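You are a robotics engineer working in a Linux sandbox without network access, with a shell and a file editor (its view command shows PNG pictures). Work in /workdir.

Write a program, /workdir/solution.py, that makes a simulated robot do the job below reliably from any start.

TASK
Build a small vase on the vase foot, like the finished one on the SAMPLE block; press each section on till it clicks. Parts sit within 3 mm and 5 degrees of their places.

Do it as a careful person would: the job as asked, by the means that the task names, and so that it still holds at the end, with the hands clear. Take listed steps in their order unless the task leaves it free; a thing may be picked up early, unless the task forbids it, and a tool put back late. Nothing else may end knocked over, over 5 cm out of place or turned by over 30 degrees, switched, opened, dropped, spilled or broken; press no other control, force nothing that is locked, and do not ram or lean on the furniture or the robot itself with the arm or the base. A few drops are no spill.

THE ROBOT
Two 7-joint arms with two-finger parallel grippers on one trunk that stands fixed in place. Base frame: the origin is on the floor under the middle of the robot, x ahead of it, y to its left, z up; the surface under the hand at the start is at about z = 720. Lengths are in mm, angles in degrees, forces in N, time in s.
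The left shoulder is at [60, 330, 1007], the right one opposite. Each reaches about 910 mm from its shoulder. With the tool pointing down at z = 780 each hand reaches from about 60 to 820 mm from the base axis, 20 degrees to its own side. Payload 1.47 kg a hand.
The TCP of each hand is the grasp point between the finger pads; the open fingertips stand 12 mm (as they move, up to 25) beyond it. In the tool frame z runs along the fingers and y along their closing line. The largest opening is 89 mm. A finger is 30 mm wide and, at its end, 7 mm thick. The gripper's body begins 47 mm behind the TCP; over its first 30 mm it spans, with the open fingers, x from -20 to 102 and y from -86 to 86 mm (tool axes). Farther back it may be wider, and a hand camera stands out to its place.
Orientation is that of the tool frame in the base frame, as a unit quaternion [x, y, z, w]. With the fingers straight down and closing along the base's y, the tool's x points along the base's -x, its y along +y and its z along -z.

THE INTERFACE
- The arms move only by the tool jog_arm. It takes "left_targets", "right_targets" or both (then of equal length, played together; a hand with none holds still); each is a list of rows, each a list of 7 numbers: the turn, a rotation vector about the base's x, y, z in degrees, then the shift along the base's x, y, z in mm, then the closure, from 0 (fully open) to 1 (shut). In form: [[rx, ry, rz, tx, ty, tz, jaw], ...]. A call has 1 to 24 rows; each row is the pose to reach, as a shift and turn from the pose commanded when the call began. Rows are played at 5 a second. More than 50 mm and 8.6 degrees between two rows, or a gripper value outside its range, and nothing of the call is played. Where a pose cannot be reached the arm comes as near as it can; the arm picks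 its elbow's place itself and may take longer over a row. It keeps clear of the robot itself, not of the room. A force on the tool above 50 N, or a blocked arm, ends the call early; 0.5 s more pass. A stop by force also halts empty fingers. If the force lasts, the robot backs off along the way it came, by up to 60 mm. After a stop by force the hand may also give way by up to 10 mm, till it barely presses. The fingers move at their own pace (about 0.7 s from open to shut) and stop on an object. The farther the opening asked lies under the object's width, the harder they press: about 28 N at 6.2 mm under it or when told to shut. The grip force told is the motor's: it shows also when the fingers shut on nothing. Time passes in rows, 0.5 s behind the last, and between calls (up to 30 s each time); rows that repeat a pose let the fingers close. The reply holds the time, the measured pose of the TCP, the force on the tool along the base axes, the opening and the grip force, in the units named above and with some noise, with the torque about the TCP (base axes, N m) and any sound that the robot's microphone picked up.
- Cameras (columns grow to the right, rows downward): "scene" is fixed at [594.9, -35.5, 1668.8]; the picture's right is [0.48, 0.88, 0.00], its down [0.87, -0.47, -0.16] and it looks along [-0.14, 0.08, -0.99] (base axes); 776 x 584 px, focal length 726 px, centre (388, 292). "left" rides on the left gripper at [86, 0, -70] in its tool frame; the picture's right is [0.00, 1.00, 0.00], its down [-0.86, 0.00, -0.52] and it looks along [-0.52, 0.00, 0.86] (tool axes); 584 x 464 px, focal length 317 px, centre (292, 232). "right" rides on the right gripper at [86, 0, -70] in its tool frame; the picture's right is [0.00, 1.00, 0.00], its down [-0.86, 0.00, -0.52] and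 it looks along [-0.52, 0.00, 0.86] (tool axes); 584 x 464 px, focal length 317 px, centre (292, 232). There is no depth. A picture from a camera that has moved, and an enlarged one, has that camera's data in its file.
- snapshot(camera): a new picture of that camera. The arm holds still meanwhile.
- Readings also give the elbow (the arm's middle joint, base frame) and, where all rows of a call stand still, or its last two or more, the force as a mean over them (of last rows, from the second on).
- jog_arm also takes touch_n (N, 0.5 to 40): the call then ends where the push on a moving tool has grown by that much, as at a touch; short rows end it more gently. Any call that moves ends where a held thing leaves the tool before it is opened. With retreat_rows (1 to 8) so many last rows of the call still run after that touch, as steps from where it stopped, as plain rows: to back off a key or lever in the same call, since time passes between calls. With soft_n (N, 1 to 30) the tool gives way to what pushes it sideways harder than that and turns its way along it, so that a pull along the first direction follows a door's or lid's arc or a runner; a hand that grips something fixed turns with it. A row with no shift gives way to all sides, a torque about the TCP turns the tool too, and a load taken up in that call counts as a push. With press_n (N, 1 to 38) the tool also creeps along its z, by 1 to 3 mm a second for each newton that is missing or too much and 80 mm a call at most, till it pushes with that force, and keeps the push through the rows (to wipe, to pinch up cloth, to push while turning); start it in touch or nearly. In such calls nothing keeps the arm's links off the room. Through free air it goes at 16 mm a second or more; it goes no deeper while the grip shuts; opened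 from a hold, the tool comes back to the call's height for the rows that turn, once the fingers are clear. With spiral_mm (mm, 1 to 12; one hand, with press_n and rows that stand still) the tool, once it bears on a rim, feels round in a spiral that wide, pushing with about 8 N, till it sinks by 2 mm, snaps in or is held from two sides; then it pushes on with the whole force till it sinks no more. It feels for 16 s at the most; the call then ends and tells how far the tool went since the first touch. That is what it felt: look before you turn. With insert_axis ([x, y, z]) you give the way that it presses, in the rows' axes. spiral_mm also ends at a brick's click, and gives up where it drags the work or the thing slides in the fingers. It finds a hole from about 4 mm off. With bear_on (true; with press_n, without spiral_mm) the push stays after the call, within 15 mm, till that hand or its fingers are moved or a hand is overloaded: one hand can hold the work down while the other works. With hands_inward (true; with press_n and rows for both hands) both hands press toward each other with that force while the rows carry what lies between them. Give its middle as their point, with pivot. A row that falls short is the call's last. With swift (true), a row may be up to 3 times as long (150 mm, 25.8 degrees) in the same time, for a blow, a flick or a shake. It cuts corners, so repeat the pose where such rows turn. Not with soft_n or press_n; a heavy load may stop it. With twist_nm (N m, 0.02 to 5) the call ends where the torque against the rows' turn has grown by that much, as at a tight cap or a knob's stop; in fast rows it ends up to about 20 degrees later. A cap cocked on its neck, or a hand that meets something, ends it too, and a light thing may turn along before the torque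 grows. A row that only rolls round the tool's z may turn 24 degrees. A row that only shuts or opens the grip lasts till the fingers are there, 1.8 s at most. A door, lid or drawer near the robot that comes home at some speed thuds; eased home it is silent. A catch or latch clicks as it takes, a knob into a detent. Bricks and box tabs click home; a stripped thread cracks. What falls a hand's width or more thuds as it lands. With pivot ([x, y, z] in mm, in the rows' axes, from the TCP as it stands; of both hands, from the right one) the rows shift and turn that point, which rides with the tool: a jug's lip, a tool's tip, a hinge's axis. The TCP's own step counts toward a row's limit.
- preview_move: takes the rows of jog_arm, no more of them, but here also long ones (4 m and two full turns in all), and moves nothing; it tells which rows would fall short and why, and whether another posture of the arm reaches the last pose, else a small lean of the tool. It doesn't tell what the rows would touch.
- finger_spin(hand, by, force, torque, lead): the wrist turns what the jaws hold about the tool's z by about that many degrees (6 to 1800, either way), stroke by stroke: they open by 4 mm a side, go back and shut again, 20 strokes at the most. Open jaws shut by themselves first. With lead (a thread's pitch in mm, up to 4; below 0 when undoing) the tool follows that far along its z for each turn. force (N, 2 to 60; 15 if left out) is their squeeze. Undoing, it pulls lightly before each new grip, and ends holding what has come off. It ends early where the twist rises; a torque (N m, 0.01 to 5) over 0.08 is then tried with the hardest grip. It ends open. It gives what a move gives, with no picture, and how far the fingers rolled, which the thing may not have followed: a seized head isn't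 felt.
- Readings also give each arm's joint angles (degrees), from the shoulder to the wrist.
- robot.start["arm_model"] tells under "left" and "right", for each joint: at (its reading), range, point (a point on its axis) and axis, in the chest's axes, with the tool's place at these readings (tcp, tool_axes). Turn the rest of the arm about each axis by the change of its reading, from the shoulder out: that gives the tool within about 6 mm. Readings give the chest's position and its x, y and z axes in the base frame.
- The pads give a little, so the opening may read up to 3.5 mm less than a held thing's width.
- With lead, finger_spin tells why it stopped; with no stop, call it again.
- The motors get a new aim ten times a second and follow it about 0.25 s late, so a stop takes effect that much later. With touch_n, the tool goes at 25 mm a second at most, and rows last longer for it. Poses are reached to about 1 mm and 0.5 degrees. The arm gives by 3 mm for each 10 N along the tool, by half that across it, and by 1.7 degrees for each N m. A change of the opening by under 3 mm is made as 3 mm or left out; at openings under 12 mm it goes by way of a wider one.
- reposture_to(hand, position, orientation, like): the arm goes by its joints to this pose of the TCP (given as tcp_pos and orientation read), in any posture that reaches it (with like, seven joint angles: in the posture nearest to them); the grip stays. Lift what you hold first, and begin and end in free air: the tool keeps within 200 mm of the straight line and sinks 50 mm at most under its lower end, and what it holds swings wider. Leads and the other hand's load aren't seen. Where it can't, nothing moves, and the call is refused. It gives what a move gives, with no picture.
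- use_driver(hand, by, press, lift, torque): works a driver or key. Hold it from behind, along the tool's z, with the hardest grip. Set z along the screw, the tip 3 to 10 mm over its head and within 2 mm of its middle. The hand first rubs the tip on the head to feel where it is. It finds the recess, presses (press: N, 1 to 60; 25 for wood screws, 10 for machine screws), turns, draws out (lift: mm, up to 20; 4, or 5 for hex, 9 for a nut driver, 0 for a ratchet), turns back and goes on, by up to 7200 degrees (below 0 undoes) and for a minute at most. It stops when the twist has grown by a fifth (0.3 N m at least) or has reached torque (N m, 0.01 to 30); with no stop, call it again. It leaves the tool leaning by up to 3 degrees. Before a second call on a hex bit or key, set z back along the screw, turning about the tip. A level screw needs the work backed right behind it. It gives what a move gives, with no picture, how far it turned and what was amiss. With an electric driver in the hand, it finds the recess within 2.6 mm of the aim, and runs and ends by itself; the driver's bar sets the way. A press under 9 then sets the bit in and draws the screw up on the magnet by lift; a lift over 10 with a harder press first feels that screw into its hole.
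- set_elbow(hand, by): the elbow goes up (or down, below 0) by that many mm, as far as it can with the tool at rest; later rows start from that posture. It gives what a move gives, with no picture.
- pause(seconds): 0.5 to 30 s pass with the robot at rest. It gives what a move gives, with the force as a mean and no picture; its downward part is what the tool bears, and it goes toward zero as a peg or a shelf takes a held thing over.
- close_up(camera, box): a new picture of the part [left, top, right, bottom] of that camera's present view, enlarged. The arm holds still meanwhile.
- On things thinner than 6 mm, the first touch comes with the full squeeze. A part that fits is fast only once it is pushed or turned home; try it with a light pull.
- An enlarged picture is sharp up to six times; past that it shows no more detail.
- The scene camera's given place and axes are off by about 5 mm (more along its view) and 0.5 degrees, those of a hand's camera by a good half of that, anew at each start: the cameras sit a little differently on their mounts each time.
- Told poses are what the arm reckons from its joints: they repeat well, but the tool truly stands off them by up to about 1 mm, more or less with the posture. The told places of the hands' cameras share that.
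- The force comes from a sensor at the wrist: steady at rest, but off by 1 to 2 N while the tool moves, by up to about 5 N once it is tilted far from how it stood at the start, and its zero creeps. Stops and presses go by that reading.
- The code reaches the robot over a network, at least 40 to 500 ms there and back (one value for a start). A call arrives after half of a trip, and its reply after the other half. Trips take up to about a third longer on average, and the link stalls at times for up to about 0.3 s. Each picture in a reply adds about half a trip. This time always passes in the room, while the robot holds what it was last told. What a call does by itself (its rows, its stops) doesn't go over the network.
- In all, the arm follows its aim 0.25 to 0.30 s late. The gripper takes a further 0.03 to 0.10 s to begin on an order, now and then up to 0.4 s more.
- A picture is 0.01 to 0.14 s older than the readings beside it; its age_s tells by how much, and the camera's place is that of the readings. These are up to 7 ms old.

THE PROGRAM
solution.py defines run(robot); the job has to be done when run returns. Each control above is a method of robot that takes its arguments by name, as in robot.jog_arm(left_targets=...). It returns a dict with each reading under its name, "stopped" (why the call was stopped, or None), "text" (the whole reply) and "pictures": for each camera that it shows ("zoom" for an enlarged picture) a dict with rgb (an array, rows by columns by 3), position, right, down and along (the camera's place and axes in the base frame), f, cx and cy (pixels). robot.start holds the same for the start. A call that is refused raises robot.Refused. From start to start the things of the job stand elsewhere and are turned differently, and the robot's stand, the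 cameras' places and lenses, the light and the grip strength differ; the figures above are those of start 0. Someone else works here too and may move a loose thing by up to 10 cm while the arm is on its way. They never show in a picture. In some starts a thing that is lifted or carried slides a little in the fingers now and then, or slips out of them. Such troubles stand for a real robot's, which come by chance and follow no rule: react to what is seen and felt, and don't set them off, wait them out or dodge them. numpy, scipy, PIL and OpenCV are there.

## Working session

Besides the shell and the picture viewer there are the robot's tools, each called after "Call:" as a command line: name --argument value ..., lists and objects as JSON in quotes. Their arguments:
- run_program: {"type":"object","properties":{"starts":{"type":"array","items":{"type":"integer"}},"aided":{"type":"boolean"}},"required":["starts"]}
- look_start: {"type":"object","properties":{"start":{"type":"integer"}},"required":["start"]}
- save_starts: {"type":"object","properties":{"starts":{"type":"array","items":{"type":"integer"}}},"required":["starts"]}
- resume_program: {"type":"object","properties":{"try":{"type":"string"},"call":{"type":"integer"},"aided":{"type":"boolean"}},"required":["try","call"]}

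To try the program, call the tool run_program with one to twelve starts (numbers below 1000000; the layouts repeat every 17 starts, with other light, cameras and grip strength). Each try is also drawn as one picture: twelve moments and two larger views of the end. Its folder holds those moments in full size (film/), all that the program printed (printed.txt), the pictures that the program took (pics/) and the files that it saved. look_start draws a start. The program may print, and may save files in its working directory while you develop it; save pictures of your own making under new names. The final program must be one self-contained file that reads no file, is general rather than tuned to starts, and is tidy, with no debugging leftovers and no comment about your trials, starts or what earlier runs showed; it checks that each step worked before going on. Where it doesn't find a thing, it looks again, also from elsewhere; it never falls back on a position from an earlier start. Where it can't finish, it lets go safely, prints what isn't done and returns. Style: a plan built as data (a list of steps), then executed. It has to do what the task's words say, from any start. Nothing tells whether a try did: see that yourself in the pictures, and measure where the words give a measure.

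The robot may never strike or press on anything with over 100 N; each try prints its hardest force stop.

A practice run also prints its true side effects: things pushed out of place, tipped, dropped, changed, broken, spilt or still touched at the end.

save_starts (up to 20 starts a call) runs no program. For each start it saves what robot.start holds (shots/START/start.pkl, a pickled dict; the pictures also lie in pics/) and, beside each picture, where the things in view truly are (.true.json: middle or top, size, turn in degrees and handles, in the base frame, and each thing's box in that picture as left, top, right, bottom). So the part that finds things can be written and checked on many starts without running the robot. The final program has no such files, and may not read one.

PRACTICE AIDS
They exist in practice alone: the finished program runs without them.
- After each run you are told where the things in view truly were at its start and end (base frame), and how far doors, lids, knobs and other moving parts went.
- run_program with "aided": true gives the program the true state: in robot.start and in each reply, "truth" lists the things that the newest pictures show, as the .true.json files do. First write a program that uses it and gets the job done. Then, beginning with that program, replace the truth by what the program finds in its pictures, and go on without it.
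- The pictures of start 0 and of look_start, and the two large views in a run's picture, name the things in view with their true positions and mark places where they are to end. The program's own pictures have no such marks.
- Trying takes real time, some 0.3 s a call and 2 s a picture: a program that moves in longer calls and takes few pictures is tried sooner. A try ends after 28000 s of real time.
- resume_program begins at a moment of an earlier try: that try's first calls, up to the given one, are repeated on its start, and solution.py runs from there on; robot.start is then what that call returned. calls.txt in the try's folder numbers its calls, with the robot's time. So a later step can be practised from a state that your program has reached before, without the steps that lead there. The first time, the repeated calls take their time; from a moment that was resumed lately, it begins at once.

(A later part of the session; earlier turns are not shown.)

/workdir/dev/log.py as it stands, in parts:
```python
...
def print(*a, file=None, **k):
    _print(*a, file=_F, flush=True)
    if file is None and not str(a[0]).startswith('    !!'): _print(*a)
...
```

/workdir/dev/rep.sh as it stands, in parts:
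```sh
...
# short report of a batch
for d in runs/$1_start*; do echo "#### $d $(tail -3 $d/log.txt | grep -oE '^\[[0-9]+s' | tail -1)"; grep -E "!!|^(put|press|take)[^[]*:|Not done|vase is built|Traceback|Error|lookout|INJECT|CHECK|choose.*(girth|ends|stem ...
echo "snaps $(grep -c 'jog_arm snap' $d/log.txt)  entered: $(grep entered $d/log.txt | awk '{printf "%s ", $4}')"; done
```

```bash
cd /workdir && grep -n "=====" runs/025_start62/log.txt | tail -12; awk '/===== put on the throat tube 0/{f=1} f' runs/025_start62/log.txt | grep -v "   found" | cut -c1-200 | head -70
```

```text
194:[393s c242] ===== press home the neck collar 0
211:[418s c258] ===== put on the neck bead 0
231:[457s c284] ===== press home the neck bead 0
240:[469s c292] ===== put on the throat tube 0
251:[506s c308] ===== put on the throat tube 1
262:[540s c323] ===== put on the throat tube 2
277:[587s c346] ===== put on the throat tube 3
288:[626s c363] ===== put on the throat tube 4
299:[658s c377] ===== put on the throat tube 5
310:[690s c391] ===== put on the throat tube 6
321:[724s c406] ===== put on the throat tube 7
332:[758s c421] ===== take the hands clear 0
[469s c292] ===== put on the throat tube 0
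[476s c296]    stack 0.9
[476s c301]    search throat tube [((0.56), ([ 497., -306.,  730.]), 86), ((0.49), ([ 497., -306.,  730.]), 86)]
[476s c301] survey [] {'fluted mouth': (([630., 110., 734.]), 0), 'throat tube': (([ 505., -300.,  730.]), 86)} [ 466.59 -191.08  720.  ]
[476s c301] choose 8.29 ('right', ([ 483.48, -291.84,  748.24,  158.77,    4.29])) 5.79 None
[500s c304] sight neck bead [ 468.52 -187.23  722.05] [1.93 3.85 2.05] 0.35 [] #47
[504s c306] sight neck bead [ 468.89 -193.11  721.03] [ 1.   -5.73  1.03] 0.33 [] #48
[506s c308] sight neck bead [ 468.78 -195.1   722.39] [ 0.88 -7.72  2.39] 0.17 [] #49
put on the throat tube: the vase is not where it seemed to be
[506s c308] ===== put on the throat tube 1
[511s c311]    stack 0.9
[511s c316]    search throat tube [((0.56), ([ 497., -306.,  730.]), 86), ((0.48), ([ 497., -306.,  730.]), 86)]
[511s c316] survey [] {'fluted mouth': (([630., 110., 734.]), 0), 'throat tube': (([ 505., -300.,  730.]), 86)} [ 466.57 -191.04  720.  ]
[511s c316] choose 8.27 ('right', ([ 483.43, -291.89,  748.24,  158.72,    4.29])) 5.77 None
[534s c319] sight neck bead [ 468.38 -187.01  721.75] [1.82 4.03 1.75] 0.35 [] #50
[538s c321] sight neck bead [ 469.02 -193.13  721.5 ] [ 1.17 -5.97  1.5 ] 0.34 [] #51
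[540s c323] sight neck bead [ 468.92 -195.41  722.97] [ 1.07 -8.24  2.97] 0.16 [] #52
put on the throat tube: the vase is not where it seemed to be
[540s c323] ===== put on the throat tube 2
[544s c326]    stack 0.9
[544s c331]    search throat tube [((0.56), ([ 497., -306.,  730.]), 86), ((0.49), ([ 497., -306.,  730.]), 86)]
[544s c331] survey [] {'fluted mouth': (([630., 110., 734.]), 0), 'throat tube': (([ 505., -300.,  730.]), 86)} [ 466.56 -191.02  720.  ]
[544s c331] choose 8.27 ('right', ([ 483.47, -291.86,  748.24,  158.78,    4.29])) 5.77 None
[568s c334] sight neck bead [ 468.47 -187.04  722.01] [1.91 3.98 2.01] 0.35 [] #53
[572s c336] sight neck bead [ 468.98 -192.87  721.14] [ 1.09 -5.64  1.14] 0.3 [] #54
[575s c338] sight neck bead [ 468.54 -193.95  722.61] [ 0.66 -6.72  2.61] 0.31 [] #55
[578s c340] sight neck bead [ 468.28 -189.19  722.68] [ 0.4  -1.96  2.68] 0.38 [] #56
[581s c342] sight neck bead [ 467.15 -187.75  723.33] [-0.73 -0.52  3.33] 0.35 [] #57
[584s c344] sight neck bead [ 464.83 -186.84  723.  ] [-3.06  0.39  3.  ] 0.4 [] #58
[587s c346] sight neck bead [ 459.85 -185.03  724.74] [-8.04  2.2   4.74] 0.09 [] #59
put on the throat tube: the vase is not where it seemed to be
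[587s c346] ===== put on the throat tube 3
[597s c351]    stack 0.91
[597s c356]    search throat tube [((0.57), ([ 497., -306.,  730.]), 86), ((0.49), ([ 497., -306.,  730.]), 86)]
[597s c356] survey [] {'fluted mouth': (([630., 110., 734.]), 0), 'throat tube': (([ 505., -300.,  730.]), 86)} [ 466.56 -191.    720.  ]
[597s c356] choose 8.27 ('right', ([ 483.47, -291.85,  748.24,  158.75,    4.29])) 5.77 None
[620s c359] sight neck bead [ 468.78 -186.88  721.89] [2.22 4.12 1.89] 0.35 [] #60
[625s c361] sight neck bead [ 468.89 -193.19  721.35] [ 0.65 -6.16  1.35] 0.35 [] #61
[626s c363] sight neck bead [ 469.2  -196.88  724.26] [ 0.97 -9.85  4.26] 0.16 [] #62
put on the throat tube: the vase is not where it seemed to be
[626s c363] ===== put on the throat tube 4
[631s c366]    stack 0.9
[631s c370]    search throat tube [((0.57), ([ 497., -306.,  730.]), 86), ((0.49), ([ 497., -306.,  730.]), 86)]
[631s c370] survey [] {'fluted mouth': (([630., 110., 734.]), 0), 'throat tube': (([ 505., -300.,  730.]), 86)} [ 466.56 -191.    720.  ]
[631s c370] choose 8.26 ('right', ([ 483.47, -291.86,  748.24,  158.76,    4.29])) 5.76 None
[652s c373] sight neck bead [ 468.38 -187.15  721.77] [1.82 3.85 1.77] 0.35 [] #63
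[656s c375] sight neck bead [ 468.99 -192.99  721.11] [ 1.12 -5.69  1.11] 0.33 [] #64
[658s c377] sight neck bead [ 468.57 -195.81  723.84] [ 0.69 -8.5   3.84] 0.15 [] #65
put on the throat tube: the vase is not where it seemed to be
[658s c377] ===== put on the throat tube 5
[662s c380]    stack 0.9
[662s c384]    search throat tube [((0.57), ([ 497., -306.,  730.]), 86), ((0.49), ([ 497., -306.,  730.]), 86)]
[662s c384] survey [] {'fluted mouth': (([630., 110., 734.]), 0), 'throat tube': (([ 505., -300.,  730.]), 86)} [ 466.56 -191.    720.  ]
[662s c384] choose 8.27 ('right', ([ 483.47, -291.86,  748.24,  158.77,    4.29])) 5.77 None
[684s c387] sight neck bead [ 468.17 -186.92  721.75] [1.61 4.08 1.75] 0.35 [] #66
[688s c389] sight neck bead [ 468.79 -193.1   721.44] [ 1.13 -6.01  1.44] 0.33 [] #67
[690s c391] sight neck bead [ 469.13 -196.69  724.37] [ 1.47 -9.61  4.37] 0.16 [] #68
put on the throat tube: the vase is not where it seemed to be
[690s c391] ===== put on the throat tube 6
[695s c394]    stack 0.91
[695s c399]    search throat tube [((0.57), ([ 497., -306.,  730.]), 86), ((0.49), ([ 497., -306.,  730.]), 86)]
[695s c399] survey [] {'fluted mouth': (([630., 110., 734.]), 0), 'throat tube': (([ 505., -300.,  730.]), 86)} [ 466.55 -190.99  720.  ]
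[695s c399] choose 8.26 ('right', ([ 483.47, -291.86,  748.24,  158.77,    4.29])) 5.76 None
[717s c402] sight neck bead [ 468.38 -186.91  721.98] [1.82 4.07 1.98] 0.35 [] #69
[722s c404] sight neck bead [ 469.1  -193.14  721.6 ] [ 1.3  -6.03  1.6 ] 0.34 [] #70
[724s c406] sight neck bead [ 468.63 -196.43  724.25] [ 0.83 -9.32  4.25] 0.15 [] #71
put on the throat tube: the vase is not where it seemed to be
[724s c406] ===== put on the throat tube 7
[730s c410]    stack 0.91
[730s c414]    search throat tube [((0.56), ([ 497., -306.,  730.]), 86), ((0.48), ([ 497., -306.,  730.]), 86)]
```

```bash
cd /workdir && python3 -c "
from PIL import Image
ims=[Image.open(f'runs/025_start62/fit{n:03d}.jpg') for n in (47,48,49,55,58,59)]
w,h=ims[0].size
M=Image.new('RGB',(3*w,2*h))
for i,im in enumerate(ims): M.paste(im,((i%3)*w,(i//3)*h))
M.save('v/a.png'); print(M.size)"; grep -h "mount" runs/025_start*/log.txt | cut -c1-220
```

```text
(1752, 928)
[50s c32] mount [ 2.34 -1.22 -4.18 -0.04  0.05 -0.03] [396.15  -5.89 720.03] [0.2  0.03 0.08 0.05 0.15 0.17 0.11 0.23] TRUE [396.0, -6.0, 736.0] 0
[332s c216] mount [ 3.02  1.56  5.27 -0.01  0.06  0.29] [551.34  44.22 720.04] [0.38 0.75 0.39 0.22 0.33 0.21 0.35 0.74]
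[178s c84] mount [ 0.39 -0.94  0.66  0.04  0.08  0.17] [ 433.02 -227.04  720.  ] [0.09 0.14 0.17 0.08 0.3  0.14 0.38 0.3 ] TRUE [433.0, -227.0, 736.0] 0
[761s c350] mount [3.13 0.62 9.22 0.05 0.13 0.14] [ 560.5  -170.48  720.01] [0.3  0.49 0.09 0.24 0.39 0.24 0.09]
[60s c34] mount [ 0.34  0.2   1.08  0.19 -0.03 -0.26] [344.33 -84.23 719.88] [0.32 0.09 0.34 0.16 0.39 0.34 0.23 0.44] TRUE [344.0, -84.0, 736.0] 0
[391s c241] mount [-2.08  0.65 -4.37 -0.02 -0.11  0.12] [528.43 -55.1  720.07] [1.03 0.14 0.27 0.51 1.29 0.55 0.4 ]
[391s c241] mount [-2.27  0.38 -4.24 -0.02 -0.08  0.11] [528.61 -55.31 720.  ] [0.62 0.23 0.26 0.3  0.45 0.52]
[59s c34] mount [-1.82  0.2  -0.5   0.09 -0.02  0.12] [407.61 -90.34 719.78] [0.19 0.37 0.23 0.17 0.44 0.19 0.17 0.52] TRUE [407.0, -91.0, 736.0] 0
[52s c33] mount [-3.54  0.91 -1.92  0.03  0.05  0.1 ] [413.4  133.97 720.02] [0.35 0.12 0.2  0.13 0.37 0.17 0.14 0.11] TRUE [414.0, 134.0, 736.0] 0
[159s c103] mount [-1.45 -0.08 -3.91 -0.01 -0.05  0.16] [413.65 134.47 720.02] [0.2  0.29 0.11 0.24 0.3  0.26 0.23 0.54] TRUE [414.0, 134.0, 736.0] 0
[54s c33] mount [ 1.22 -1.36  0.3   0.03  0.04 -0.14] [ 511.3  -208.45  719.94] [0.93 0.2  0.09 0.08 0.28 0.23 0.11 0.12] TRUE [511.0, -209.0, 736.0] 0
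[192s c125] mount [0.7  1.05 6.21 0.07 0.14 0.01] [ 327.31 -196.88  720.08] [0.15 0.32 0.14 0.53 0.56 0.53 0.28 0.27] TRUE [327.0, -197.0, 736.0] 0
[58s c33] mount [-2.38 -0.04  3.23  0.1  -0.06 -0.02] [551.79 -80.42 719.89] [0.08 0.29 0.36 0.19 0.57 0.21 0.42 0.69] TRUE [550.0, -80.0, 736.0] 0
[382s c219] mount [ 0.21 -0.33 -8.18 -0.03  0.05 -0.03] [609.95  74.58 720.01] [0.35 0.22 0.05 0.15 0.23 0.42 0.61]
[70s c34] mount [-1.34 -0.38  0.11 -0.   -0.08 -0.01] [ 383.77 -123.03  719.96] [0.14 0.1  0.29 0.26 0.08 0.18 0.19 0.16] TRUE [384.0, -123.0, 736.0] 0
[199s c103] mount [ 0.18  4.78 -0.3  -0.02 -0.06 -0.05] [ 585.04 -120.66  719.88] [0.06 0.24 0.18 0.85 0.38 0.57]
[47s c31] mount [-1.03 -1.61 -4.33  0.02  0.04 -0.03] [564.38 -98.   719.99] [0.34 0.19 0.08 0.15 0.11 0.24 0.12 0.07] TRUE [564.0, -98.0, 736.0] 0
[204s c107] mount [-3.59 -2.74  1.02 -0.04 -0.18 -0.  ] [564.13 -98.76 720.06] [0.26 0.58 0.44 0.29 0.73 0.43 0.44 0.69] TRUE [564.0, -98.0, 736.0] 0
[63s c33] mount [-1.15  0.02 -0.84  0.11  0.01 -0.06] [ 442.7  -189.52  719.86] [0.3  0.08 0.42 0.48 0.19 0.11 0.21 0.45] TRUE [443.0, -190.0, 736.0] 0
[629s c317] mount [ 0.76  0.38 -3.56 -0.01 -0.03 -0.05] [554.54 -64.69 720.02] [0.44 0.17 0.1  0.13 0.3  0.31 0.21 0.16]
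[70s c34] mount [-3.3   3.64  1.97 -0.13 -0.02 -0.1 ] [290.03 115.79 719.95] [0.77 0.42 0.05 0.24 0.4  0.27 0.3  0.13] TRUE [290.0, 116.0, 736.0] 0
[334s c169] mount [-1.34 -0.07 -1.38  0.05 -0.06 -0.11] [412.54  36.38 719.96] [0.19 0.18 0.18 0.24 0.2  0.33 0.23 0.06]
[136s c61] mount [-6.22  1.28 -0.12  0.01 -0.09  0.15] [ 440.37 -169.22  719.95] [0.36 0.31 0.12 0.23 0.2  0.27 0.12 0.35] TRUE [440.0, -169.0, 736.0] 0
[554s c278] mount [ 0.43  0.81  4.22 -0.03 -0.02  0.04] [486.17 -60.49 719.98] [0.67 0.14 0.3  0.19 0.5  0.26 0.2  0.43]
```

View /workdir/v/a.png

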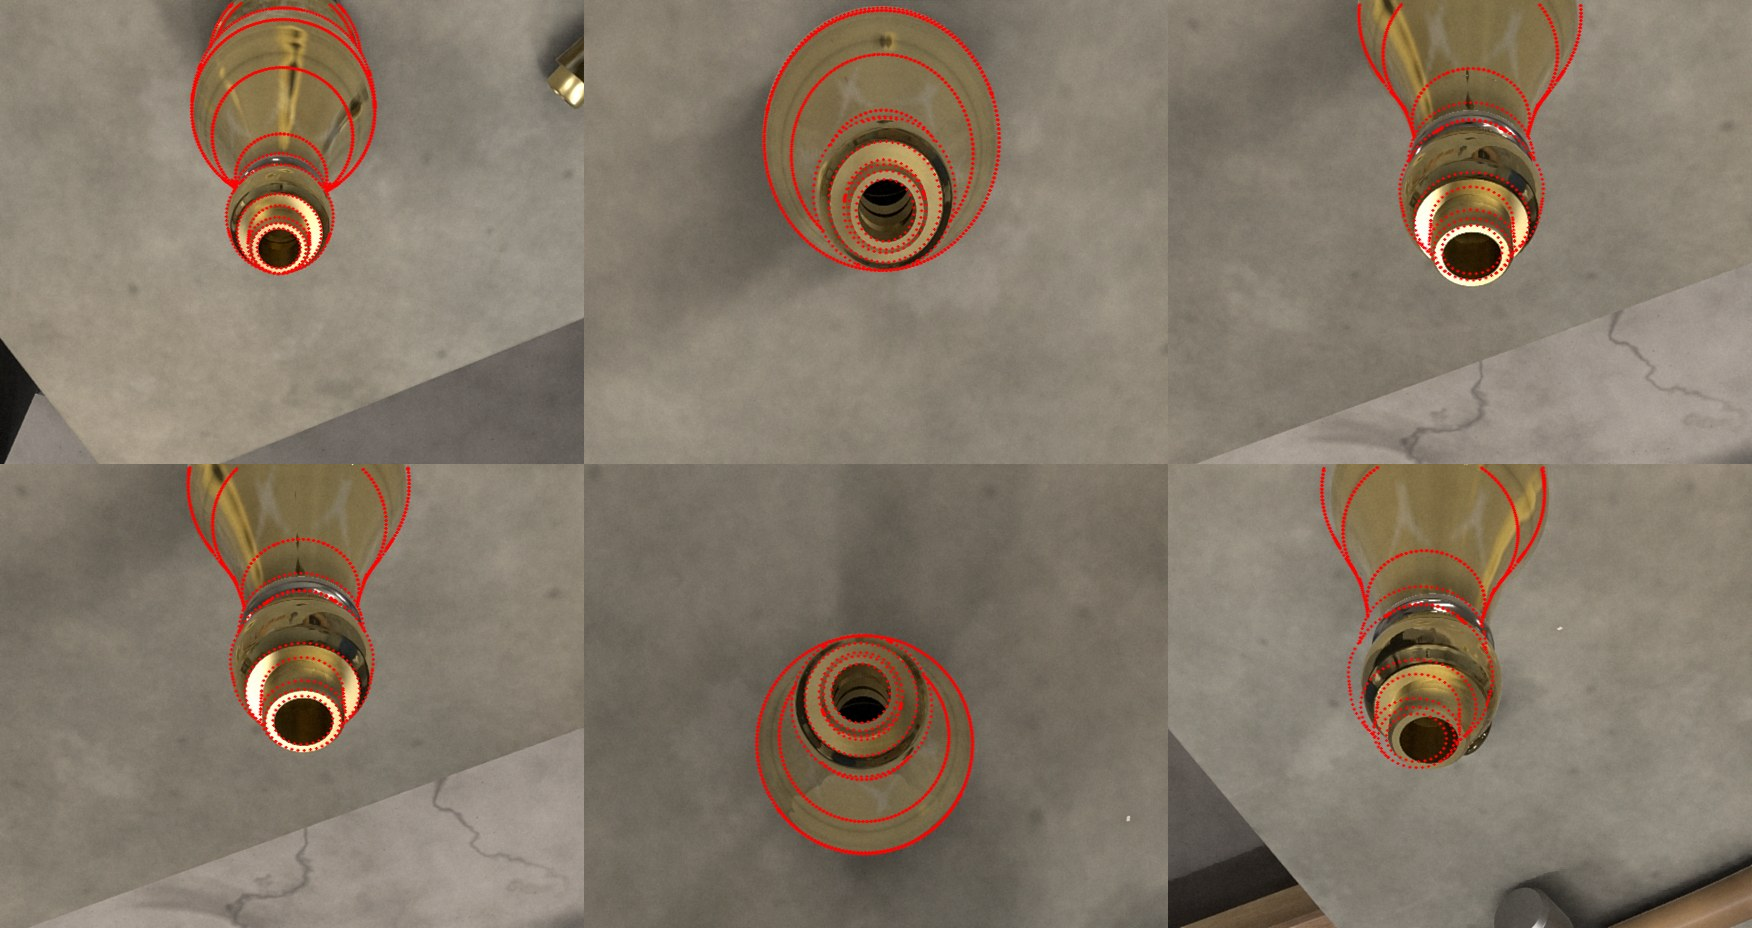

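```bash
cd /workdir && grep -v "   found" runs/025_start60/log.txt | cut -c1-200 | head -48; echo; awk '/===== put on the neck collar 0/{f=1} f' runs/025_start60/log.txt | grep -v "   found" | cut -c1-220 | head -24
```

```text
[0s c0] ===== put on the lower belly cup 0
[11s c14] survey [] {'fluted mouth': (([778., 203., 734.]), 0), 'neck bead': (([730., -21., 733.]), 0), 'neck cone': (([824., 126., 740.]), 0), 'shoulder ring': (([ 450., -222.,  736.]), 0), 'lower be
[11s c14] choose 2.06 ('right', ([ 649.75, -217.42,  766.13,   10.81,    0.  ])) -0.44 None
[28s c17] sight lower belly cup [ 636.76 -219.06  724.06] [-12.99  -1.64   4.06] 0.37 [] #1
[32s c19] sight lower belly cup [ 640.38 -230.04  729.81] [  5.66 -10.56   9.81] 0.21 [] #2
put on the lower belly cup: the lower belly cup is not where it seemed to be
[32s c19] ===== put on the lower belly cup 1
[39s c23]    stack 1.19
[39s c31]    search lower belly cup [((0.68), ([ 650., -217.,  736.]), 0), ((0.6), ([ 650., -217.,  736.]), 0)]
[39s c31] CHECK lower belly cup true [635.0, -223.0, 736.0] 0 seen (([ 650., -217.,  736.]), 0)
[39s c31] survey [] {'fluted mouth': (([778., 203., 734.]), 0), 'neck bead': (([730., -21., 733.]), 0), 'neck cone': (([824., 126., 740.]), 0), 'shoulder ring': (([ 450., -222.,  736.]), 0), 'belly ri
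[39s c31] choose 3.06 ('right', ([ 649.76, -217.45,  766.13,   10.8 ,    0.  ])) 0.56 None
[69s c34] sight lower belly cup [ 635.95 -219.4   722.91] [-13.81  -1.95   2.91] 0.32 [] #3
[73s c36] sight lower belly cup [ 640.12 -229.49  727.82] [ 5.6  -9.8   7.82] 0.2 [] #4
put on the lower belly cup: the lower belly cup is not where it seemed to be
[73s c36] ===== put on the lower belly cup 2
[79s c40]    stack 1.18
[79s c48]    search lower belly cup [((0.68), ([ 650., -217.,  736.]), 0), ((0.6), ([ 650., -217.,  736.]), 0)]
[79s c48] CHECK lower belly cup true [635.0, -223.0, 736.0] 0 seen (([ 650., -217.,  736.]), 0)
[79s c48] survey [] {'fluted mouth': (([778., 203., 734.]), 0), 'neck bead': (([730., -21., 733.]), 0), 'neck cone': (([824., 126., 740.]), 0), 'shoulder ring': (([ 450., -222.,  736.]), 0), 'belly ri
[79s c48] choose 6.06 ('right', ([ 649.76, -217.45,  766.13,   10.8 ,    0.  ])) 3.56 None
[107s c51] sight lower belly cup [ 636.91 -219.39  724.05] [-12.85  -1.94   4.05] 0.36 [] #5
[111s c53] sight lower belly cup [ 639.83 -229.95  728.51] [  4.94 -10.19   8.51] 0.18 [] #6
put on the lower belly cup: the lower belly cup is not where it seemed to be
[111s c53] ===== put on the lower belly cup 3
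[118s c57]    stack 1.18
[118s c65]    search lower belly cup [((0.68), ([ 650., -217.,  736.]), 0), ((0.59), ([ 650., -217.,  736.]), 0)]
[118s c65] CHECK lower belly cup true [635.0, -223.0, 736.0] 0 seen (([ 650., -217.,  736.]), 0)
[118s c65] survey [] {'fluted mouth': (([778., 203., 734.]), 0), 'neck bead': (([730., -21., 733.]), 0), 'neck cone': (([824., 126., 740.]), 0), 'shoulder ring': (([ 450., -222.,  736.]), 0), 'belly r
[118s c65] choose 6.09 ('left', ([ 649.75, -217.44,  770.96,  -42.87,   28.  ])) 3.59 None
[151s c69] sight shoulder ring [ 433.09 -226.1   720.74] [-16.47  -3.93   0.74] 0.51 [] #7
[156s c71] sight shoulder ring [ 433.98 -227.48  720.85] [ 1.17 -1.61  0.85] 0.53 [] #8
[158s c73] sight shoulder ring [ 433.76 -227.03  721.15] [ 0.95 -1.16  1.15] 0.52 [] #9
[161s c75] sight shoulder ring [ 433.83 -226.14  720.13] [ 1.01 -0.27  0.13] 0.56 [] #10
[165s c77] sight shoulder ring [ 432.53 -226.25  720.29] [-0.28 -0.38  0.29] 0.56 [] #11
[168s c79] sight shoulder ring [ 432.27 -227.06  721.01] [-0.54 -1.19  1.01] 0.57 [] #12
[171s c81] sight shoulder ring [ 431.73 -226.54  720.86] [-1.08 -0.66  0.86] 0.54 [] #13
[178s c84] sight shoulder ring [ 433.84 -225.7   719.89] [ 1.03  0.17 -0.11] 0.57 [] #14
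[178s c84] mount [ 0.39 -0.94  0.66  0.04  0.08  0.17] [ 433.02 -227.04  720.  ] [0.09 0.14 0.17 0.08 0.3  0.14 0.38 0.3 ] TRUE [433.0, -227.0, 736.0] 0
[192s c89]    stack 0.46
[192s c98]    search lower belly cup [((0.68), ([ 650., -217.,  736.]), 0), ((0.6), ([ 650., -217.,  736.]), 0)]
[192s c98] CHECK lower belly cup true [635.0, -223.0, 736.0] 0 seen (([ 633., -222.,  736.]), 0)
[192s c98] survey [] {'fluted mouth': (([762., 198., 734.]), 0), 'neck bead': (([714., -26., 733.]), 0), 'neck cone': (([808., 121., 740.]), 0), 'shoulder ring': (([ 433., -227.,  736.]), 0), 'belly r
[192s c98] choose 3.8 ('left', ([ 633.22, -222.31,  770.96,  -43.94,   28.  ])) 1.3 None
[225s c101] sight lower belly cup [ 634.94 -222.15  719.38] [ 1.7   0.17 -0.62] 0.53 [] #15
[227s c103] sight lower belly cup [ 634.98 -222.08  719.76] [ 0.04  0.11 -0.24] 0.57 [] #16
[227s c103] both [ 634.96 -222.06  750.72] [0.01 0.04 0.01] [0. 0. 1.] 0.53 0.57 TRUE [635.0, -223.0, 736.0] 0
[231s c105] down [-0.45 -0.75  0.04] [-0.1  0.4 -0.1] None

[650s c302] ===== put on the neck collar 0
[658s c307]    stack 0.95
[658s c311] survey [] {'fluted mouth': (([764., 200., 734.]), 0), 'neck bead': (([716., -25., 733.]), 0), 'neck collar': (([563., -35., 733.]), 0), 'throat tube': (([718., -97., 730.]), 86)} [ 560.26 -169.28  720.  ]
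[658s c311] choose 2.72 ('left', ([564.8 , -34.82, 765.76,   9.  ,  12.  ])) 0.22 None
[668s c313] sight neck collar [562.6  -33.8  719.41] [-0.02  1.36 -0.59] 0.52 [0.45 0.25] #45
[670s c315] sight neck collar [562.28 -34.8  719.91] [-0.38 -0.98 -0.09] 0.58 [] #46
[670s c315] both [562.76 -34.71 746.39] [ 0.01 -0.18  0.01] [0. 0. 1.] 0.14 0.57 TRUE [562.0, -35.0, 733.0] 0
[675s c318] down [ 0.37  0.47 -0.39] [ 0.1 -0.4 -0.6] None
[678s c319] grip 13.1 14.48 [0.27 0.07 0.11] [ 0.8 -0.2  0.2] 27.8
[679s c320] yaw -44.94 [ 561.99 -171.05  915.46  -44.94   11.73]
    !! c322 jog_arm thud None
[683s c322] INJECT neck collar [ 522.78 -115.73  865.43]
put on the neck collar: the left hand stopped short: INJECTED slip
[683s c322] ===== put on the neck collar 1
[683s c322] recover 0.0 [ 524.6 -117.2  911.3] [ 522.78 -115.73  865.43]
[698s c329]    stack 0.94
[698s c333]    search neck collar [((0.22), ([778., 211., 762.]), 76), ((0.29), ([748., -99., 754.]), 88)]
[698s c333] CHECK neck collar true [241.0, -320.0, 10.0] 97 seen (([ 733., -103.,  754.]), 88)
[698s c333] survey [] {'fluted mouth': (([764., 200., 734.]), 0), 'neck bead': (([716., -24., 733.]), 0), 'throat tube': (([718., -96., 730.]), 86), 'neck collar': (([ 733., -103.,  754.]), 88)} [ 560.26 -169.21  720.  ]
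[698s c333] choose inf None 29.55 ('right', 'girth', ([ 732.95, -110.16,  770.69,  -14.97,   56.  ]), None, None)
[736s c336] sight neck cone [ 563.7  -165.39  726.14] [3.44 3.82 6.14] 0.33 [] #47
[741s c338] sight neck cone [ 566.04 -174.11  727.66] [ 4.26 -8.13  7.66] 0.36 [] #48
[743s c340] sight neck cone [ 565.38 -174.63  727.82] [ 3.6  -8.64  7.82] 0.38 [] #49
[746s c342] sight neck cone [ 562.61 -167.38  729.17] [ 0.83 -1.4   9.17] 0.39 [] #50
```

```bash
cd /workdir && for s in 65 66 67 69; do echo "## $s"; grep -E "!!|^(put|press|take)[^[]*:|INJECT|CHECK|choose.*(girth|ends|stem|'spigot)" runs/025_start$s/log.txt | grep -vE "jog_arm snap None|INJECTED|jog_arm None stopped.*held thing" | sed -E 's/ +/ /g' | cut -c1-170 | head -22; done
```

```text
## 65
[260s c160] INJECT neck cone [539.45 60.65 777.98]
[272s c172] CHECK neck cone true [544.0, 59.0, 740.0] 0 seen (([545., 58., 740.]), 0)
 !! c333 jog_arm thud, thud None
 !! c334 jog_arm thud, thud None
[592s c334] INJECT fluted mouth [559.56 115.28 890.01]
[606s c342] CHECK fluted mouth true [-454.0, 444.0, 14.0] 180 seen None
[673s c362] choose 7.75 ('right', ([ 516.01, -438.88, 747.86, 44.78, 56. ])) 3.8 ('right', 'girth', ([ 521.07, -433.85, 750.93, 44.78, 0. ]), None, None)
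put on the fluted mouth: the fingers did not close on the fluted mouth
[705s c375] CHECK fluted mouth true [-454.0, 444.0, 14.0] 180 seen (([ 530., -441., 711.]), 66)
put on the fluted mouth: the fluted mouth is not where it seemed to be
[783s c402] CHECK fluted mouth true [-454.0, 444.0, 14.0] 180 seen None
put on the fluted mouth: the fluted mouth is not where it seemed to be
[858s c429] CHECK fluted mouth true [-454.0, 444.0, 14.0] 180 seen None
put on the fluted mouth: the fluted mouth is not where it seemed to be
[930s c455] CHECK fluted mouth true [-454.0, 444.0, 14.0] 180 seen None
put on the fluted mouth: the fluted mouth is not where it seemed to be
[1052s c492] CHECK fluted mouth true [-454.0, 444.0, 14.0] 180 seen None
put on the fluted mouth: the fluted mouth is not where it seemed to be
[1135s c518] CHECK fluted mouth true [-454.0, 444.0, 14.0] 180 seen None
put on the fluted mouth: the fluted mouth is not where it seemed to be
## 66
[383s c205] INJECT neck cone [509.45 -23.86 773.65]
[394s c219] CHECK neck cone true [555.0, 6.0, 740.0] 0 seen (([555., 8., 740.]), 0)
put on the neck bead: the neck bead is not where it seemed to be
[563s c304] CHECK neck bead true [667.0, 85.0, 733.0] 0 seen (([668., 86., 733.]), 0)
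[642s c337] choose inf None 5.65 ('right', 'ends', ([564.58, -46.27, 748.14, 106.55, -12. ]), None, None)
[687s c348] INJECT throat tube [491.97 -51.06 770.25]
[699s c359] CHECK throat tube true [544.0, -97.0, 735.0] 180 seen (([543., -96., 735.]), 180)
[699s c359] choose inf None 16.51 ('right', 'girth', ([534.1 , -89.51, 749.17, -34.16, 56. ]), None, None)
[757s c381] CHECK throat tube true [409.0, -122.0, 730.0] 86 seen (([ 408., -121., 730.]), 86)
 !! c425 jog_arm thud None
 !! c426 jog_arm thud, thud, thud None
[869s c426] INJECT fluted mouth [ 530.58 -143.89 891.68]
[880s c438] CHECK fluted mouth true [124.0, -999.0, 16.0] 63 seen (([ 599., -512., 745.]), 90)
put on the fluted mouth: the fluted mouth is not where it seemed to be
[923s c448] CHECK fluted mouth true [124.0, -999.0, 16.0] 63 seen (([ 612., -513., 738.]), 68)
[923s c448] choose 28.73 ('right', ([ 598.21, -526.4 , 747.86, 44.7 , 56. ])) 26.0 ('right', 'girth', ([ 603.21, -521.46, 751. , 44.7 , 0. ]), None, None)
put on the fluted mouth: the fluted mouth is not where it seemed to be
[970s c458] CHECK fluted mouth true [124.0, -999.0, 16.0] 63 seen (([ 609., -509., 738.]), 68)
[970s c458] choose 33.86 ('right', ([ 594.78, -522.89, 747.86, 44.71, 56. ])) 31.01 ('right', 'girth', ([ 599.77, -517.94, 751. , 44.71, 0. ]), None, None)
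put on the fluted mouth: the fluted mouth is not where it seemed to be
[1014s c468] CHECK fluted mouth true [124.0, -999.0, 16.0] 63 seen (([ 609., -509., 738.]), 68)
[1014s c468] choose 40.83 ('right', ([ 594.9 , -523.09, 747.86, 44.72, 56. ])) 38.01 ('right', 'girth', ([ 599.9 , -518.14, 751. , 44.72, 0. ]), None, None)
## 67
put on the lower belly cup: the right hand stopped short: stopped in row 5 (right hand): the held thing left the tool; the commanded pose is now the measured one
[92s c66] CHECK lower belly cup true [597.0, -7.0, 736.0] 0 seen (([597., -7., 736.]), 0)
put on the lower belly cup: the right hand stopped short: stopped in row 5 (right hand): the held thing left the tool; the commanded pose is now the measured one
[147s c88] CHECK lower belly cup true [569.0, 14.0, 743.0] 68 seen (([569., 15., 743.]), 68)
[147s c88] choose inf None 28.18 ('left', 'girth', ([564.08, 19.06, 752.74, -25.71, 0. ]), None, None)
[216s c120] CHECK lower belly cup true [569.0, 14.0, 743.0] 68 seen (([569., 14., 743.]), 68)
[216s c120] choose inf None 25.07 ('left', 'girth', ([564.13, 18.98, 752.74, -25.71, 0. ]), None, None)
[260s c129] INJECT lower belly cup [584.79 7.25 780.52]
[275s c144] CHECK lower belly cup true [565.0, 10.0, 743.0] 68 seen (([565., 10., 743.]), 68)
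[335s c162] CHECK lower belly cup true [565.0, 10.0, 743.0] 68 seen (([565., 10., 743.]), 68)
[395s c180] CHECK lower belly cup true [565.0, 10.0, 743.0] 68 seen (([565., 10., 743.]), 68)
[455s c198] CHECK lower belly cup true [565.0, 10.0, 743.0] 68 seen (([565., 10., 743.]), 68)
[513s c216] CHECK lower belly cup true [565.0, 10.0, 743.0] 68 seen (([565., 10., 743.]), 68)
put on the lower belly cup: the lower belly cup will not lie so that a hand can set it on the vase
[575s c234] CHECK lower belly cup true [565.0, 10.0, 743.0] 68 seen (([565., 10., 743.]), 68)
[633s c252] CHECK lower belly cup true [565.0, 10.0, 743.0] 68 seen (([565., 10., 743.]), 68)
[692s c270] CHECK lower belly cup true [565.0, 10.0, 743.0] 68 seen (([565., 10., 743.]), 68)
[751s c288] CHECK lower belly cup true [565.0, 10.0, 743.0] 68 seen (([565., 10., 743.]), 68)
[810s c306] CHECK lower belly cup true [565.0, 10.0, 743.0] 68 seen (([565., 10., 743.]), 68)
put on the lower belly cup: the lower belly cup will not lie so that a hand can set it on the vase
[869s c324] CHECK lower belly cup true [565.0, 10.0, 743.0] 68 seen (([565., 10., 743.]), 68)
[928s c342] CHECK lower belly cup true [565.0, 10.0, 743.0] 68 seen (([565., 10., 743.]), 68)
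## 69
 !! c223 jog_arm thud, thud None
 !! c224 jog_arm thud None
[450s c224] INJECT neck collar [364.46 12.33 862.01]
[467s c237] CHECK neck collar true [469.0, -657.0, 10.0] 97 seen (([ 800., -172., 732.]), 90)
[467s c237] choose inf None 12.69 ('right', 'ends', ([ 800.78, -171.81, 751.27, -11.28, 24. ]), None, None)
put on the neck collar: the neck collar is not where it seemed to be
[521s c247] CHECK neck collar true [469.0, -657.0, 10.0] 97 seen (([ 789., -166., 732.]), 90)
[521s c247] choose inf None 17.45 ('right', 'ends', ([ 790.5 , -166.71, 751.27, -10.63, 24. ]), None, None)
put on the neck collar: the neck collar is not where it seemed to be
[576s c258] CHECK neck collar true [469.0, -657.0, 10.0] 97 seen (([443., 565., 764.]), 62)
put on the neck collar: the neck collar is not where it seemed to be
[625s c269] CHECK neck collar true [469.0, -657.0, 10.0] 97 seen None
put on the neck collar: no hand can get a grip on the neck collar
[799s c298] CHECK neck collar true [469.0, -657.0, 10.0] 97 seen (([445., 567., 759.]), 117)
[799s c298] choose inf None 15.72 ('left', 'girth', ([448.24, 578.07, 774.85, 71.82, 0. ]), None, None)
put on the neck collar: the neck collar is not where it seemed to be
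[847s c308] CHECK neck collar true [469.0, -657.0, 10.0] 97 seen None
[931s c322] choose inf None 28.87 ('left', 'girth', ([836.39, 402.64, 751.31, -24.63, 24. ]), None, None)
put on the neck collar: the neck collar is not where it seemed to be
[974s c333] CHECK neck collar true [469.0, -657.0, 10.0] 97 seen None
put on the neck collar: no hand can get a grip on the neck collar
```

```bash
cd /workdir && grep -v "   found" runs/025_start67/log.txt | sed -E 's/ +/ /g' | awk '/INJECT/{f=1} f' | cut -c1-260 | head -44; grep survey runs/025_start67/log.txt | sed -n 6p | sed -E 's/ +/ /g'; ls runs/025_start67/pics | head -5
```

```text
[260s c129] INJECT lower belly cup [584.79 7.25 780.52]
put on the lower belly cup: the left hand stopped short: INJECTED slip
[260s c129] ===== put on the lower belly cup 3
[260s c129] recover 0.0 [565.5 16.6 795.8] [584.79 7.25 780.52]
 !! c130 jog_arm None stopped in row 3 (left hand): the held thing left the tool; the commanded pose is now the measured one
[275s c136] stack 1.19
[275s c144] search lower belly cup [((0.55), ([564., 15., 743.]), 68), ((0.47), ([564., 15., 743.]), 68)]
[275s c144] CHECK lower belly cup true [565.0, 10.0, 743.0] 68 seen (([565., 10., 743.]), 68)
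[275s c144] survey [] {'fluted mouth': (([398., -29., 734.]), 0), 'shoulder ring': (([564., -98., 736.]), 0), 'neck cone': (([515., -20., 740.]), 0), 'neck bead': (([476., 92., 733.]), 0), 'belly ring': (([631., 141., 736.]), 0), 'neck collar': (([ 450., -134.
[275s c144] choose inf None 34.82 ('left', 'shove', None, ([475.39, 34.56, 747.75, -92.31, 0. ]), ([515.96, 23.69, 747.75, -92.31, 0. ]))
[325s c149] shoved [0.04 0.61 0.25] [0. 0. 0.] None
[335s c154] stack 1.2
[335s c162] search lower belly cup [((0.55), ([564., 15., 743.]), 68), ((0.46), ([564., 15., 743.]), 68)]
[335s c162] CHECK lower belly cup true [565.0, 10.0, 743.0] 68 seen (([565., 10., 743.]), 68)
[335s c162] survey [] {'fluted mouth': (([398., -29., 734.]), 0), 'shoulder ring': (([564., -98., 736.]), 0), 'neck cone': (([515., -20., 740.]), 0), 'neck bead': (([476., 92., 733.]), 0), 'belly ring': (([631., 141., 736.]), 0), 'neck collar': (([ 450., -134.
[335s c162] choose inf None 34.82 ('left', 'shove', None, ([475.38, 34.55, 747.75, -92.31, 0. ]), ([515.95, 23.68, 747.75, -92.31, 0. ]))
[386s c167] shoved [0.55 0.42 0.45] [-0.1 0.2 0.1] None
[395s c172] stack 1.2
[395s c180] search lower belly cup [((0.55), ([564., 15., 743.]), 68), ((0.47), ([564., 15., 743.]), 68)]
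[395s c180] CHECK lower belly cup true [565.0, 10.0, 743.0] 68 seen (([565., 10., 743.]), 68)
[395s c180] survey [] {'fluted mouth': (([398., -29., 734.]), 0), 'shoulder ring': (([564., -98., 736.]), 0), 'neck cone': (([515., -20., 740.]), 0), 'neck bead': (([476., 92., 733.]), 0), 'belly ring': (([631., 141., 736.]), 0), 'neck collar': (([ 450., -134.
[395s c180] choose inf None 34.82 ('left', 'shove', None, ([475.38, 34.56, 747.75, -92.31, 0. ]), ([515.95, 23.69, 747.75, -92.31, 0. ]))
[446s c185] shoved [-0.45 -0.79 0.85] [-0.1 -0.1 0. ] None
[455s c190] stack 1.2
[455s c198] search lower belly cup [((0.55), ([564., 15., 743.]), 68), ((0.47), ([564., 15., 743.]), 68)]
[455s c198] CHECK lower belly cup true [565.0, 10.0, 743.0] 68 seen (([565., 10., 743.]), 68)
[455s c198] survey [] {'fluted mouth': (([398., -29., 734.]), 0), 'shoulder ring': (([564., -98., 736.]), 0), 'neck cone': (([515., -20., 740.]), 0), 'neck bead': (([476., 92., 733.]), 0), 'belly ring': (([631., 141., 736.]), 0), 'neck collar': (([ 450., -134.
[455s c198] choose inf None 34.82 ('left', 'shove', None, ([475.39, 34.56, 747.75, -92.31, 0. ]), ([515.96, 23.69, 747.75, -92.31, 0. ]))
[505s c203] shoved [-0.46 0.71 -0.15] [-0.2 0. 0. ] None
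[513s c208] stack 1.2
[513s c216] search lower belly cup [((0.55), ([564., 15., 743.]), 68), ((0.47), ([564., 15., 743.]), 68)]
[513s c216] CHECK lower belly cup true [565.0, 10.0, 743.0] 68 seen (([565., 10., 743.]), 68)
[513s c216] survey [] {'fluted mouth': (([398., -29., 734.]), 0), 'shoulder ring': (([564., -98., 736.]), 0), 'neck cone': (([515., -20., 740.]), 0), 'neck bead': (([476., 92., 733.]), 0), 'belly ring': (([631., 141., 736.]), 0), 'neck collar': (([ 450., -134.
[513s c216] choose inf None 34.82 ('left', 'shove', None, ([475.39, 34.55, 747.75, -92.31, 0. ]), ([515.96, 23.68, 747.75, -92.31, 0. ]))
[565s c221] shoved [-0.36 -0.28 0.45] [-0.1 -0.1 0.3] None
put on the lower belly cup: the lower belly cup will not lie so that a hand can set it on the vase
[566s c222] ===== put on the lower belly cup 4
[575s c226] stack 1.2
[575s c234] search lower belly cup [((0.55), ([564., 15., 743.]), 68), ((0.47), ([564., 15., 743.]), 68)]
[575s c234] CHECK lower belly cup true [565.0, 10.0, 743.0] 68 seen (([565., 10., 743.]), 68)
[575s c234] survey [] {'fluted mouth': (([398., -29., 734.]), 0), 'shoulder ring': (([564., -98., 736.]), 0), 'neck cone': (([515., -20., 740.]), 0), 'neck bead': (([476., 92., 733.]), 0), 'belly ring': (([631., 141., 736.]), 0), 'neck collar': (([ 450., -134.
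[575s c234] choose inf None 34.82 ('left', 'shove', None, ([475.38, 34.55, 747.75, -92.31, 0. ]), ([515.95, 23.68, 747.75, -92.31, 0. ]))
[624s c239] shoved [ 0.05 0.32 -0.15] [ 0. -0.2 0.4] None
[633s c244] stack 1.2
[275s c144] survey [] {'fluted mouth': (([398., -29., 734.]), 0), 'shoulder ring': (([564., -98., 736.]), 0), 'neck cone': (([515., -20., 740.]), 0), 'neck bead': (([476., 92., 733.]), 0), 'belly ring': (([631., 141., 736.]), 0), 'neck collar': (([ 450., -134., 733.]), 0), 'throat tube': (([542., 65., 730.]), 86), 'lower belly cup': (([565., 10., 743.]), 68)} [ 687.74 -163.56 720. ]
000_left.json
000_left.png
000_right.json
000_right.png
000_scene.json
```

```bash
cd /workdir && cat dev/lib.py | head -60; cat dev/x8.py; ls runs/025_start60/pics | sed -n 1,60p | tr '\n' ' '; cat runs/025_start60/pics/019*.json | head -40
```

```text
import sys,pickle,time,glob,json
from PIL import Image
for f in sorted(glob.glob('src/*.py')): exec(compile(open(f).read(),f,'exec'))
np.set_printoptions(precision=2,suppress=True,linewidth=170)
S={s.name:s for s in SECTIONS}
def plainview(p,focus): return View(p,np.array(p['position'],float),np.stack([p['right'],p['down'],p['along']],1),np.array(focus,float))
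def overlay(view,parts,size=400):
    im=view.rgb.astype(np.uint8).copy(); allp=[]
    for part in parts:
        uv=view.project(view.edges_of(part,1.0)[0]); allp.append(uv)
    uv=np.concatenate(allp); c=(uv.min(0)+uv.max(0))/2; h=(uv.max(0)-uv.min(0)).max()*.62; k=size/2/h
    im=cv2.warpAffine(im,np.array([[k,0,size/2-k*c[0]],[0,k,size/2-k*c[1]]]),(size,size),flags=cv2.INTER_CUBIC)
    for u in (uv-c)*k+size/2: cv2.circle(im,tuple(int(x) for x in np.round(u*16)),14,(255,0,0),-1,cv2.LINE_AA,4)
    return im
def sheet(ims,f,k=4):
    ims=list(ims)
    while len(ims)%k: ims.append(ims[0]*0)
    Image.fromarray(np.vstack([np.hstack(ims[i:i+k]) for i in range(0,len(ims),k)])).save(f)

_run1 = _run
def _run(robot):
    due = [CONE, BEAD, THROAT, MOUTH]
    best_move = Handling.best_move
    def forced(h, part, bound=np.inf):
        if part.shape in due:
            cost, shove = cheapest(o for side in SIDES if not h.handicaps[side] for o in possible_shoves(side, part, h.obstacles))
            if shove:
                due.remove(part.shape); log('FORCED shove', part.shape.name, part.middle, part.lean)
                return cost, shove
        return best_move(h, part, bound)
    Handling.best_move = forced
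    _run1(robot)
000_left.json 000_left.png 000_right.json 000_right.png 000_scene.json 000_scene.png 007_scene.json 007_scene.png 008_zoom.json 008_zoom.png 009_zoom.json 009_zoom.png 010_zoom.json 010_zoom.png 011_zoom.json 011_zoom.png 012_zoom.json 012_zoom.png 013_zoom.json 013_zoom.png 014_zoom.json 014_zoom.png 015_zoom.json 015_zoom.png 016_zoom.json 016_zoom.png 020_zoom.json 020_zoom.png 023_zoom.json 023_zoom.png 027_scene.json 027_scene.png 028_zoom.json 028_zoom.png 029_zoom.json 029_zoom.png 030_zoom.json 030_zoom.png 031_zoom.json 031_zoom.png 032_zoom.json 032_zoom.png 033_zoom.json 033_zoom.png 034_zoom.json 034_zoom.png 035_zoom.json 035_zoom.png 036_zoom.json 036_zoom.png 040_zoom.json 040_zoom.png 043_zoom.json 043_zoom.png 047_scene.json 047_scene.png 048_zoom.json 048_zoom.png 049_zoom.json 049_zoom.png cat: 'runs/025_start60/pics/019*.json': No such file or directory
```

```bash
cd /workdir && cat runs/025_start60/pics/020_zoom.json | tr -d ' \n' | cut -c1-600; echo; ls runs/025_start62/pics | grep zoom.png | tail -75 | tr '\n' ' '; sed -n '300,312p' runs/025_start62/calls.txt | cut -c1-150
python3 -c "
from PIL import Image
ims=[Image.open(f'runs/025_start60/fit{n:03d}.jpg') for n in (1,2,7)]
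w,h=ims[0].size
M=Image.new('RGB',(3*w,h))
for i,im in enumerate(ims): M.paste(im,((i%3)*w,(i//3)*h))
M.save('v/a.png'); print(M.size)"
```

```text
{"position":[731.7,-200.5,931.5],"right":[0.1884,-0.9821,0.0017],"down":[-0.8379,-0.1598,0.522],"along":[-0.5124,-0.0998,-0.853],"f":661.0,"cx":292.0,"cy":323.8,"age_s":0.131}

314_zoom.png 315_zoom.png 330_zoom.png 331_zoom.png 332_zoom.png 333_zoom.png 334_zoom.png 335_zoom.png 338_zoom.png 341_zoom.png 343_zoom.png 346_zoom.png 347_zoom.png 348_zoom.png 349_zoom.png 350_zoom.png 351_zoom.png 354_zoom.png 356_zoom.png 359_zoom.png 362_zoom.png 363_zoom.png 364_zoom.png 365_zoom.png 366_zoom.png 367_zoom.png 370_zoom.png 372_zoom.png 375_zoom.png 377_zoom.png 379_zoom.png 381_zoom.png 383_zoom.png 388_zoom.png 389_zoom.png 390_zoom.png 391_zoom.png 392_zoom.png 393_zoom.png 396_zoom.png 398_zoom.png 400_zoom.png 404_zoom.png 405_zoom.png 406_zoom.png 407_zoom.png 408_zoom.png 411_zoom.png 413_zoom.png 415_zoom.png 418_zoom.png 419_zoom.png 420_zoom.png 421_zoom.png 422_zoom.png 425_zoom.png 427_zoom.png 429_zoom.png 432_zoom.png 433_zoom.png 434_zoom.png 435_zoom.png 436_zoom.png 437_zoom.png 440_zoom.png 442_zoom.png 444_zoom.png 448_zoom.png 449_zoom.png 450_zoom.png 451_zoom.png 452_zoom.png 455_zoom.png 457_zoom.png 459_zoom.png 300 478.0 s close_up
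301 478.1 s close_up
302 496.2 s jog_arm
303 500.4 s jog_arm
304 500.4 s close_up
305 504.4 s jog_arm
306 504.5 s close_up
307 506.4 s jog_arm
308 506.5 s close_up
309 510.9 s jog_arm
310 511.0 s snapshot
311 511.8 s close_up
312 512.3 s close_up
(1752, 464)
```

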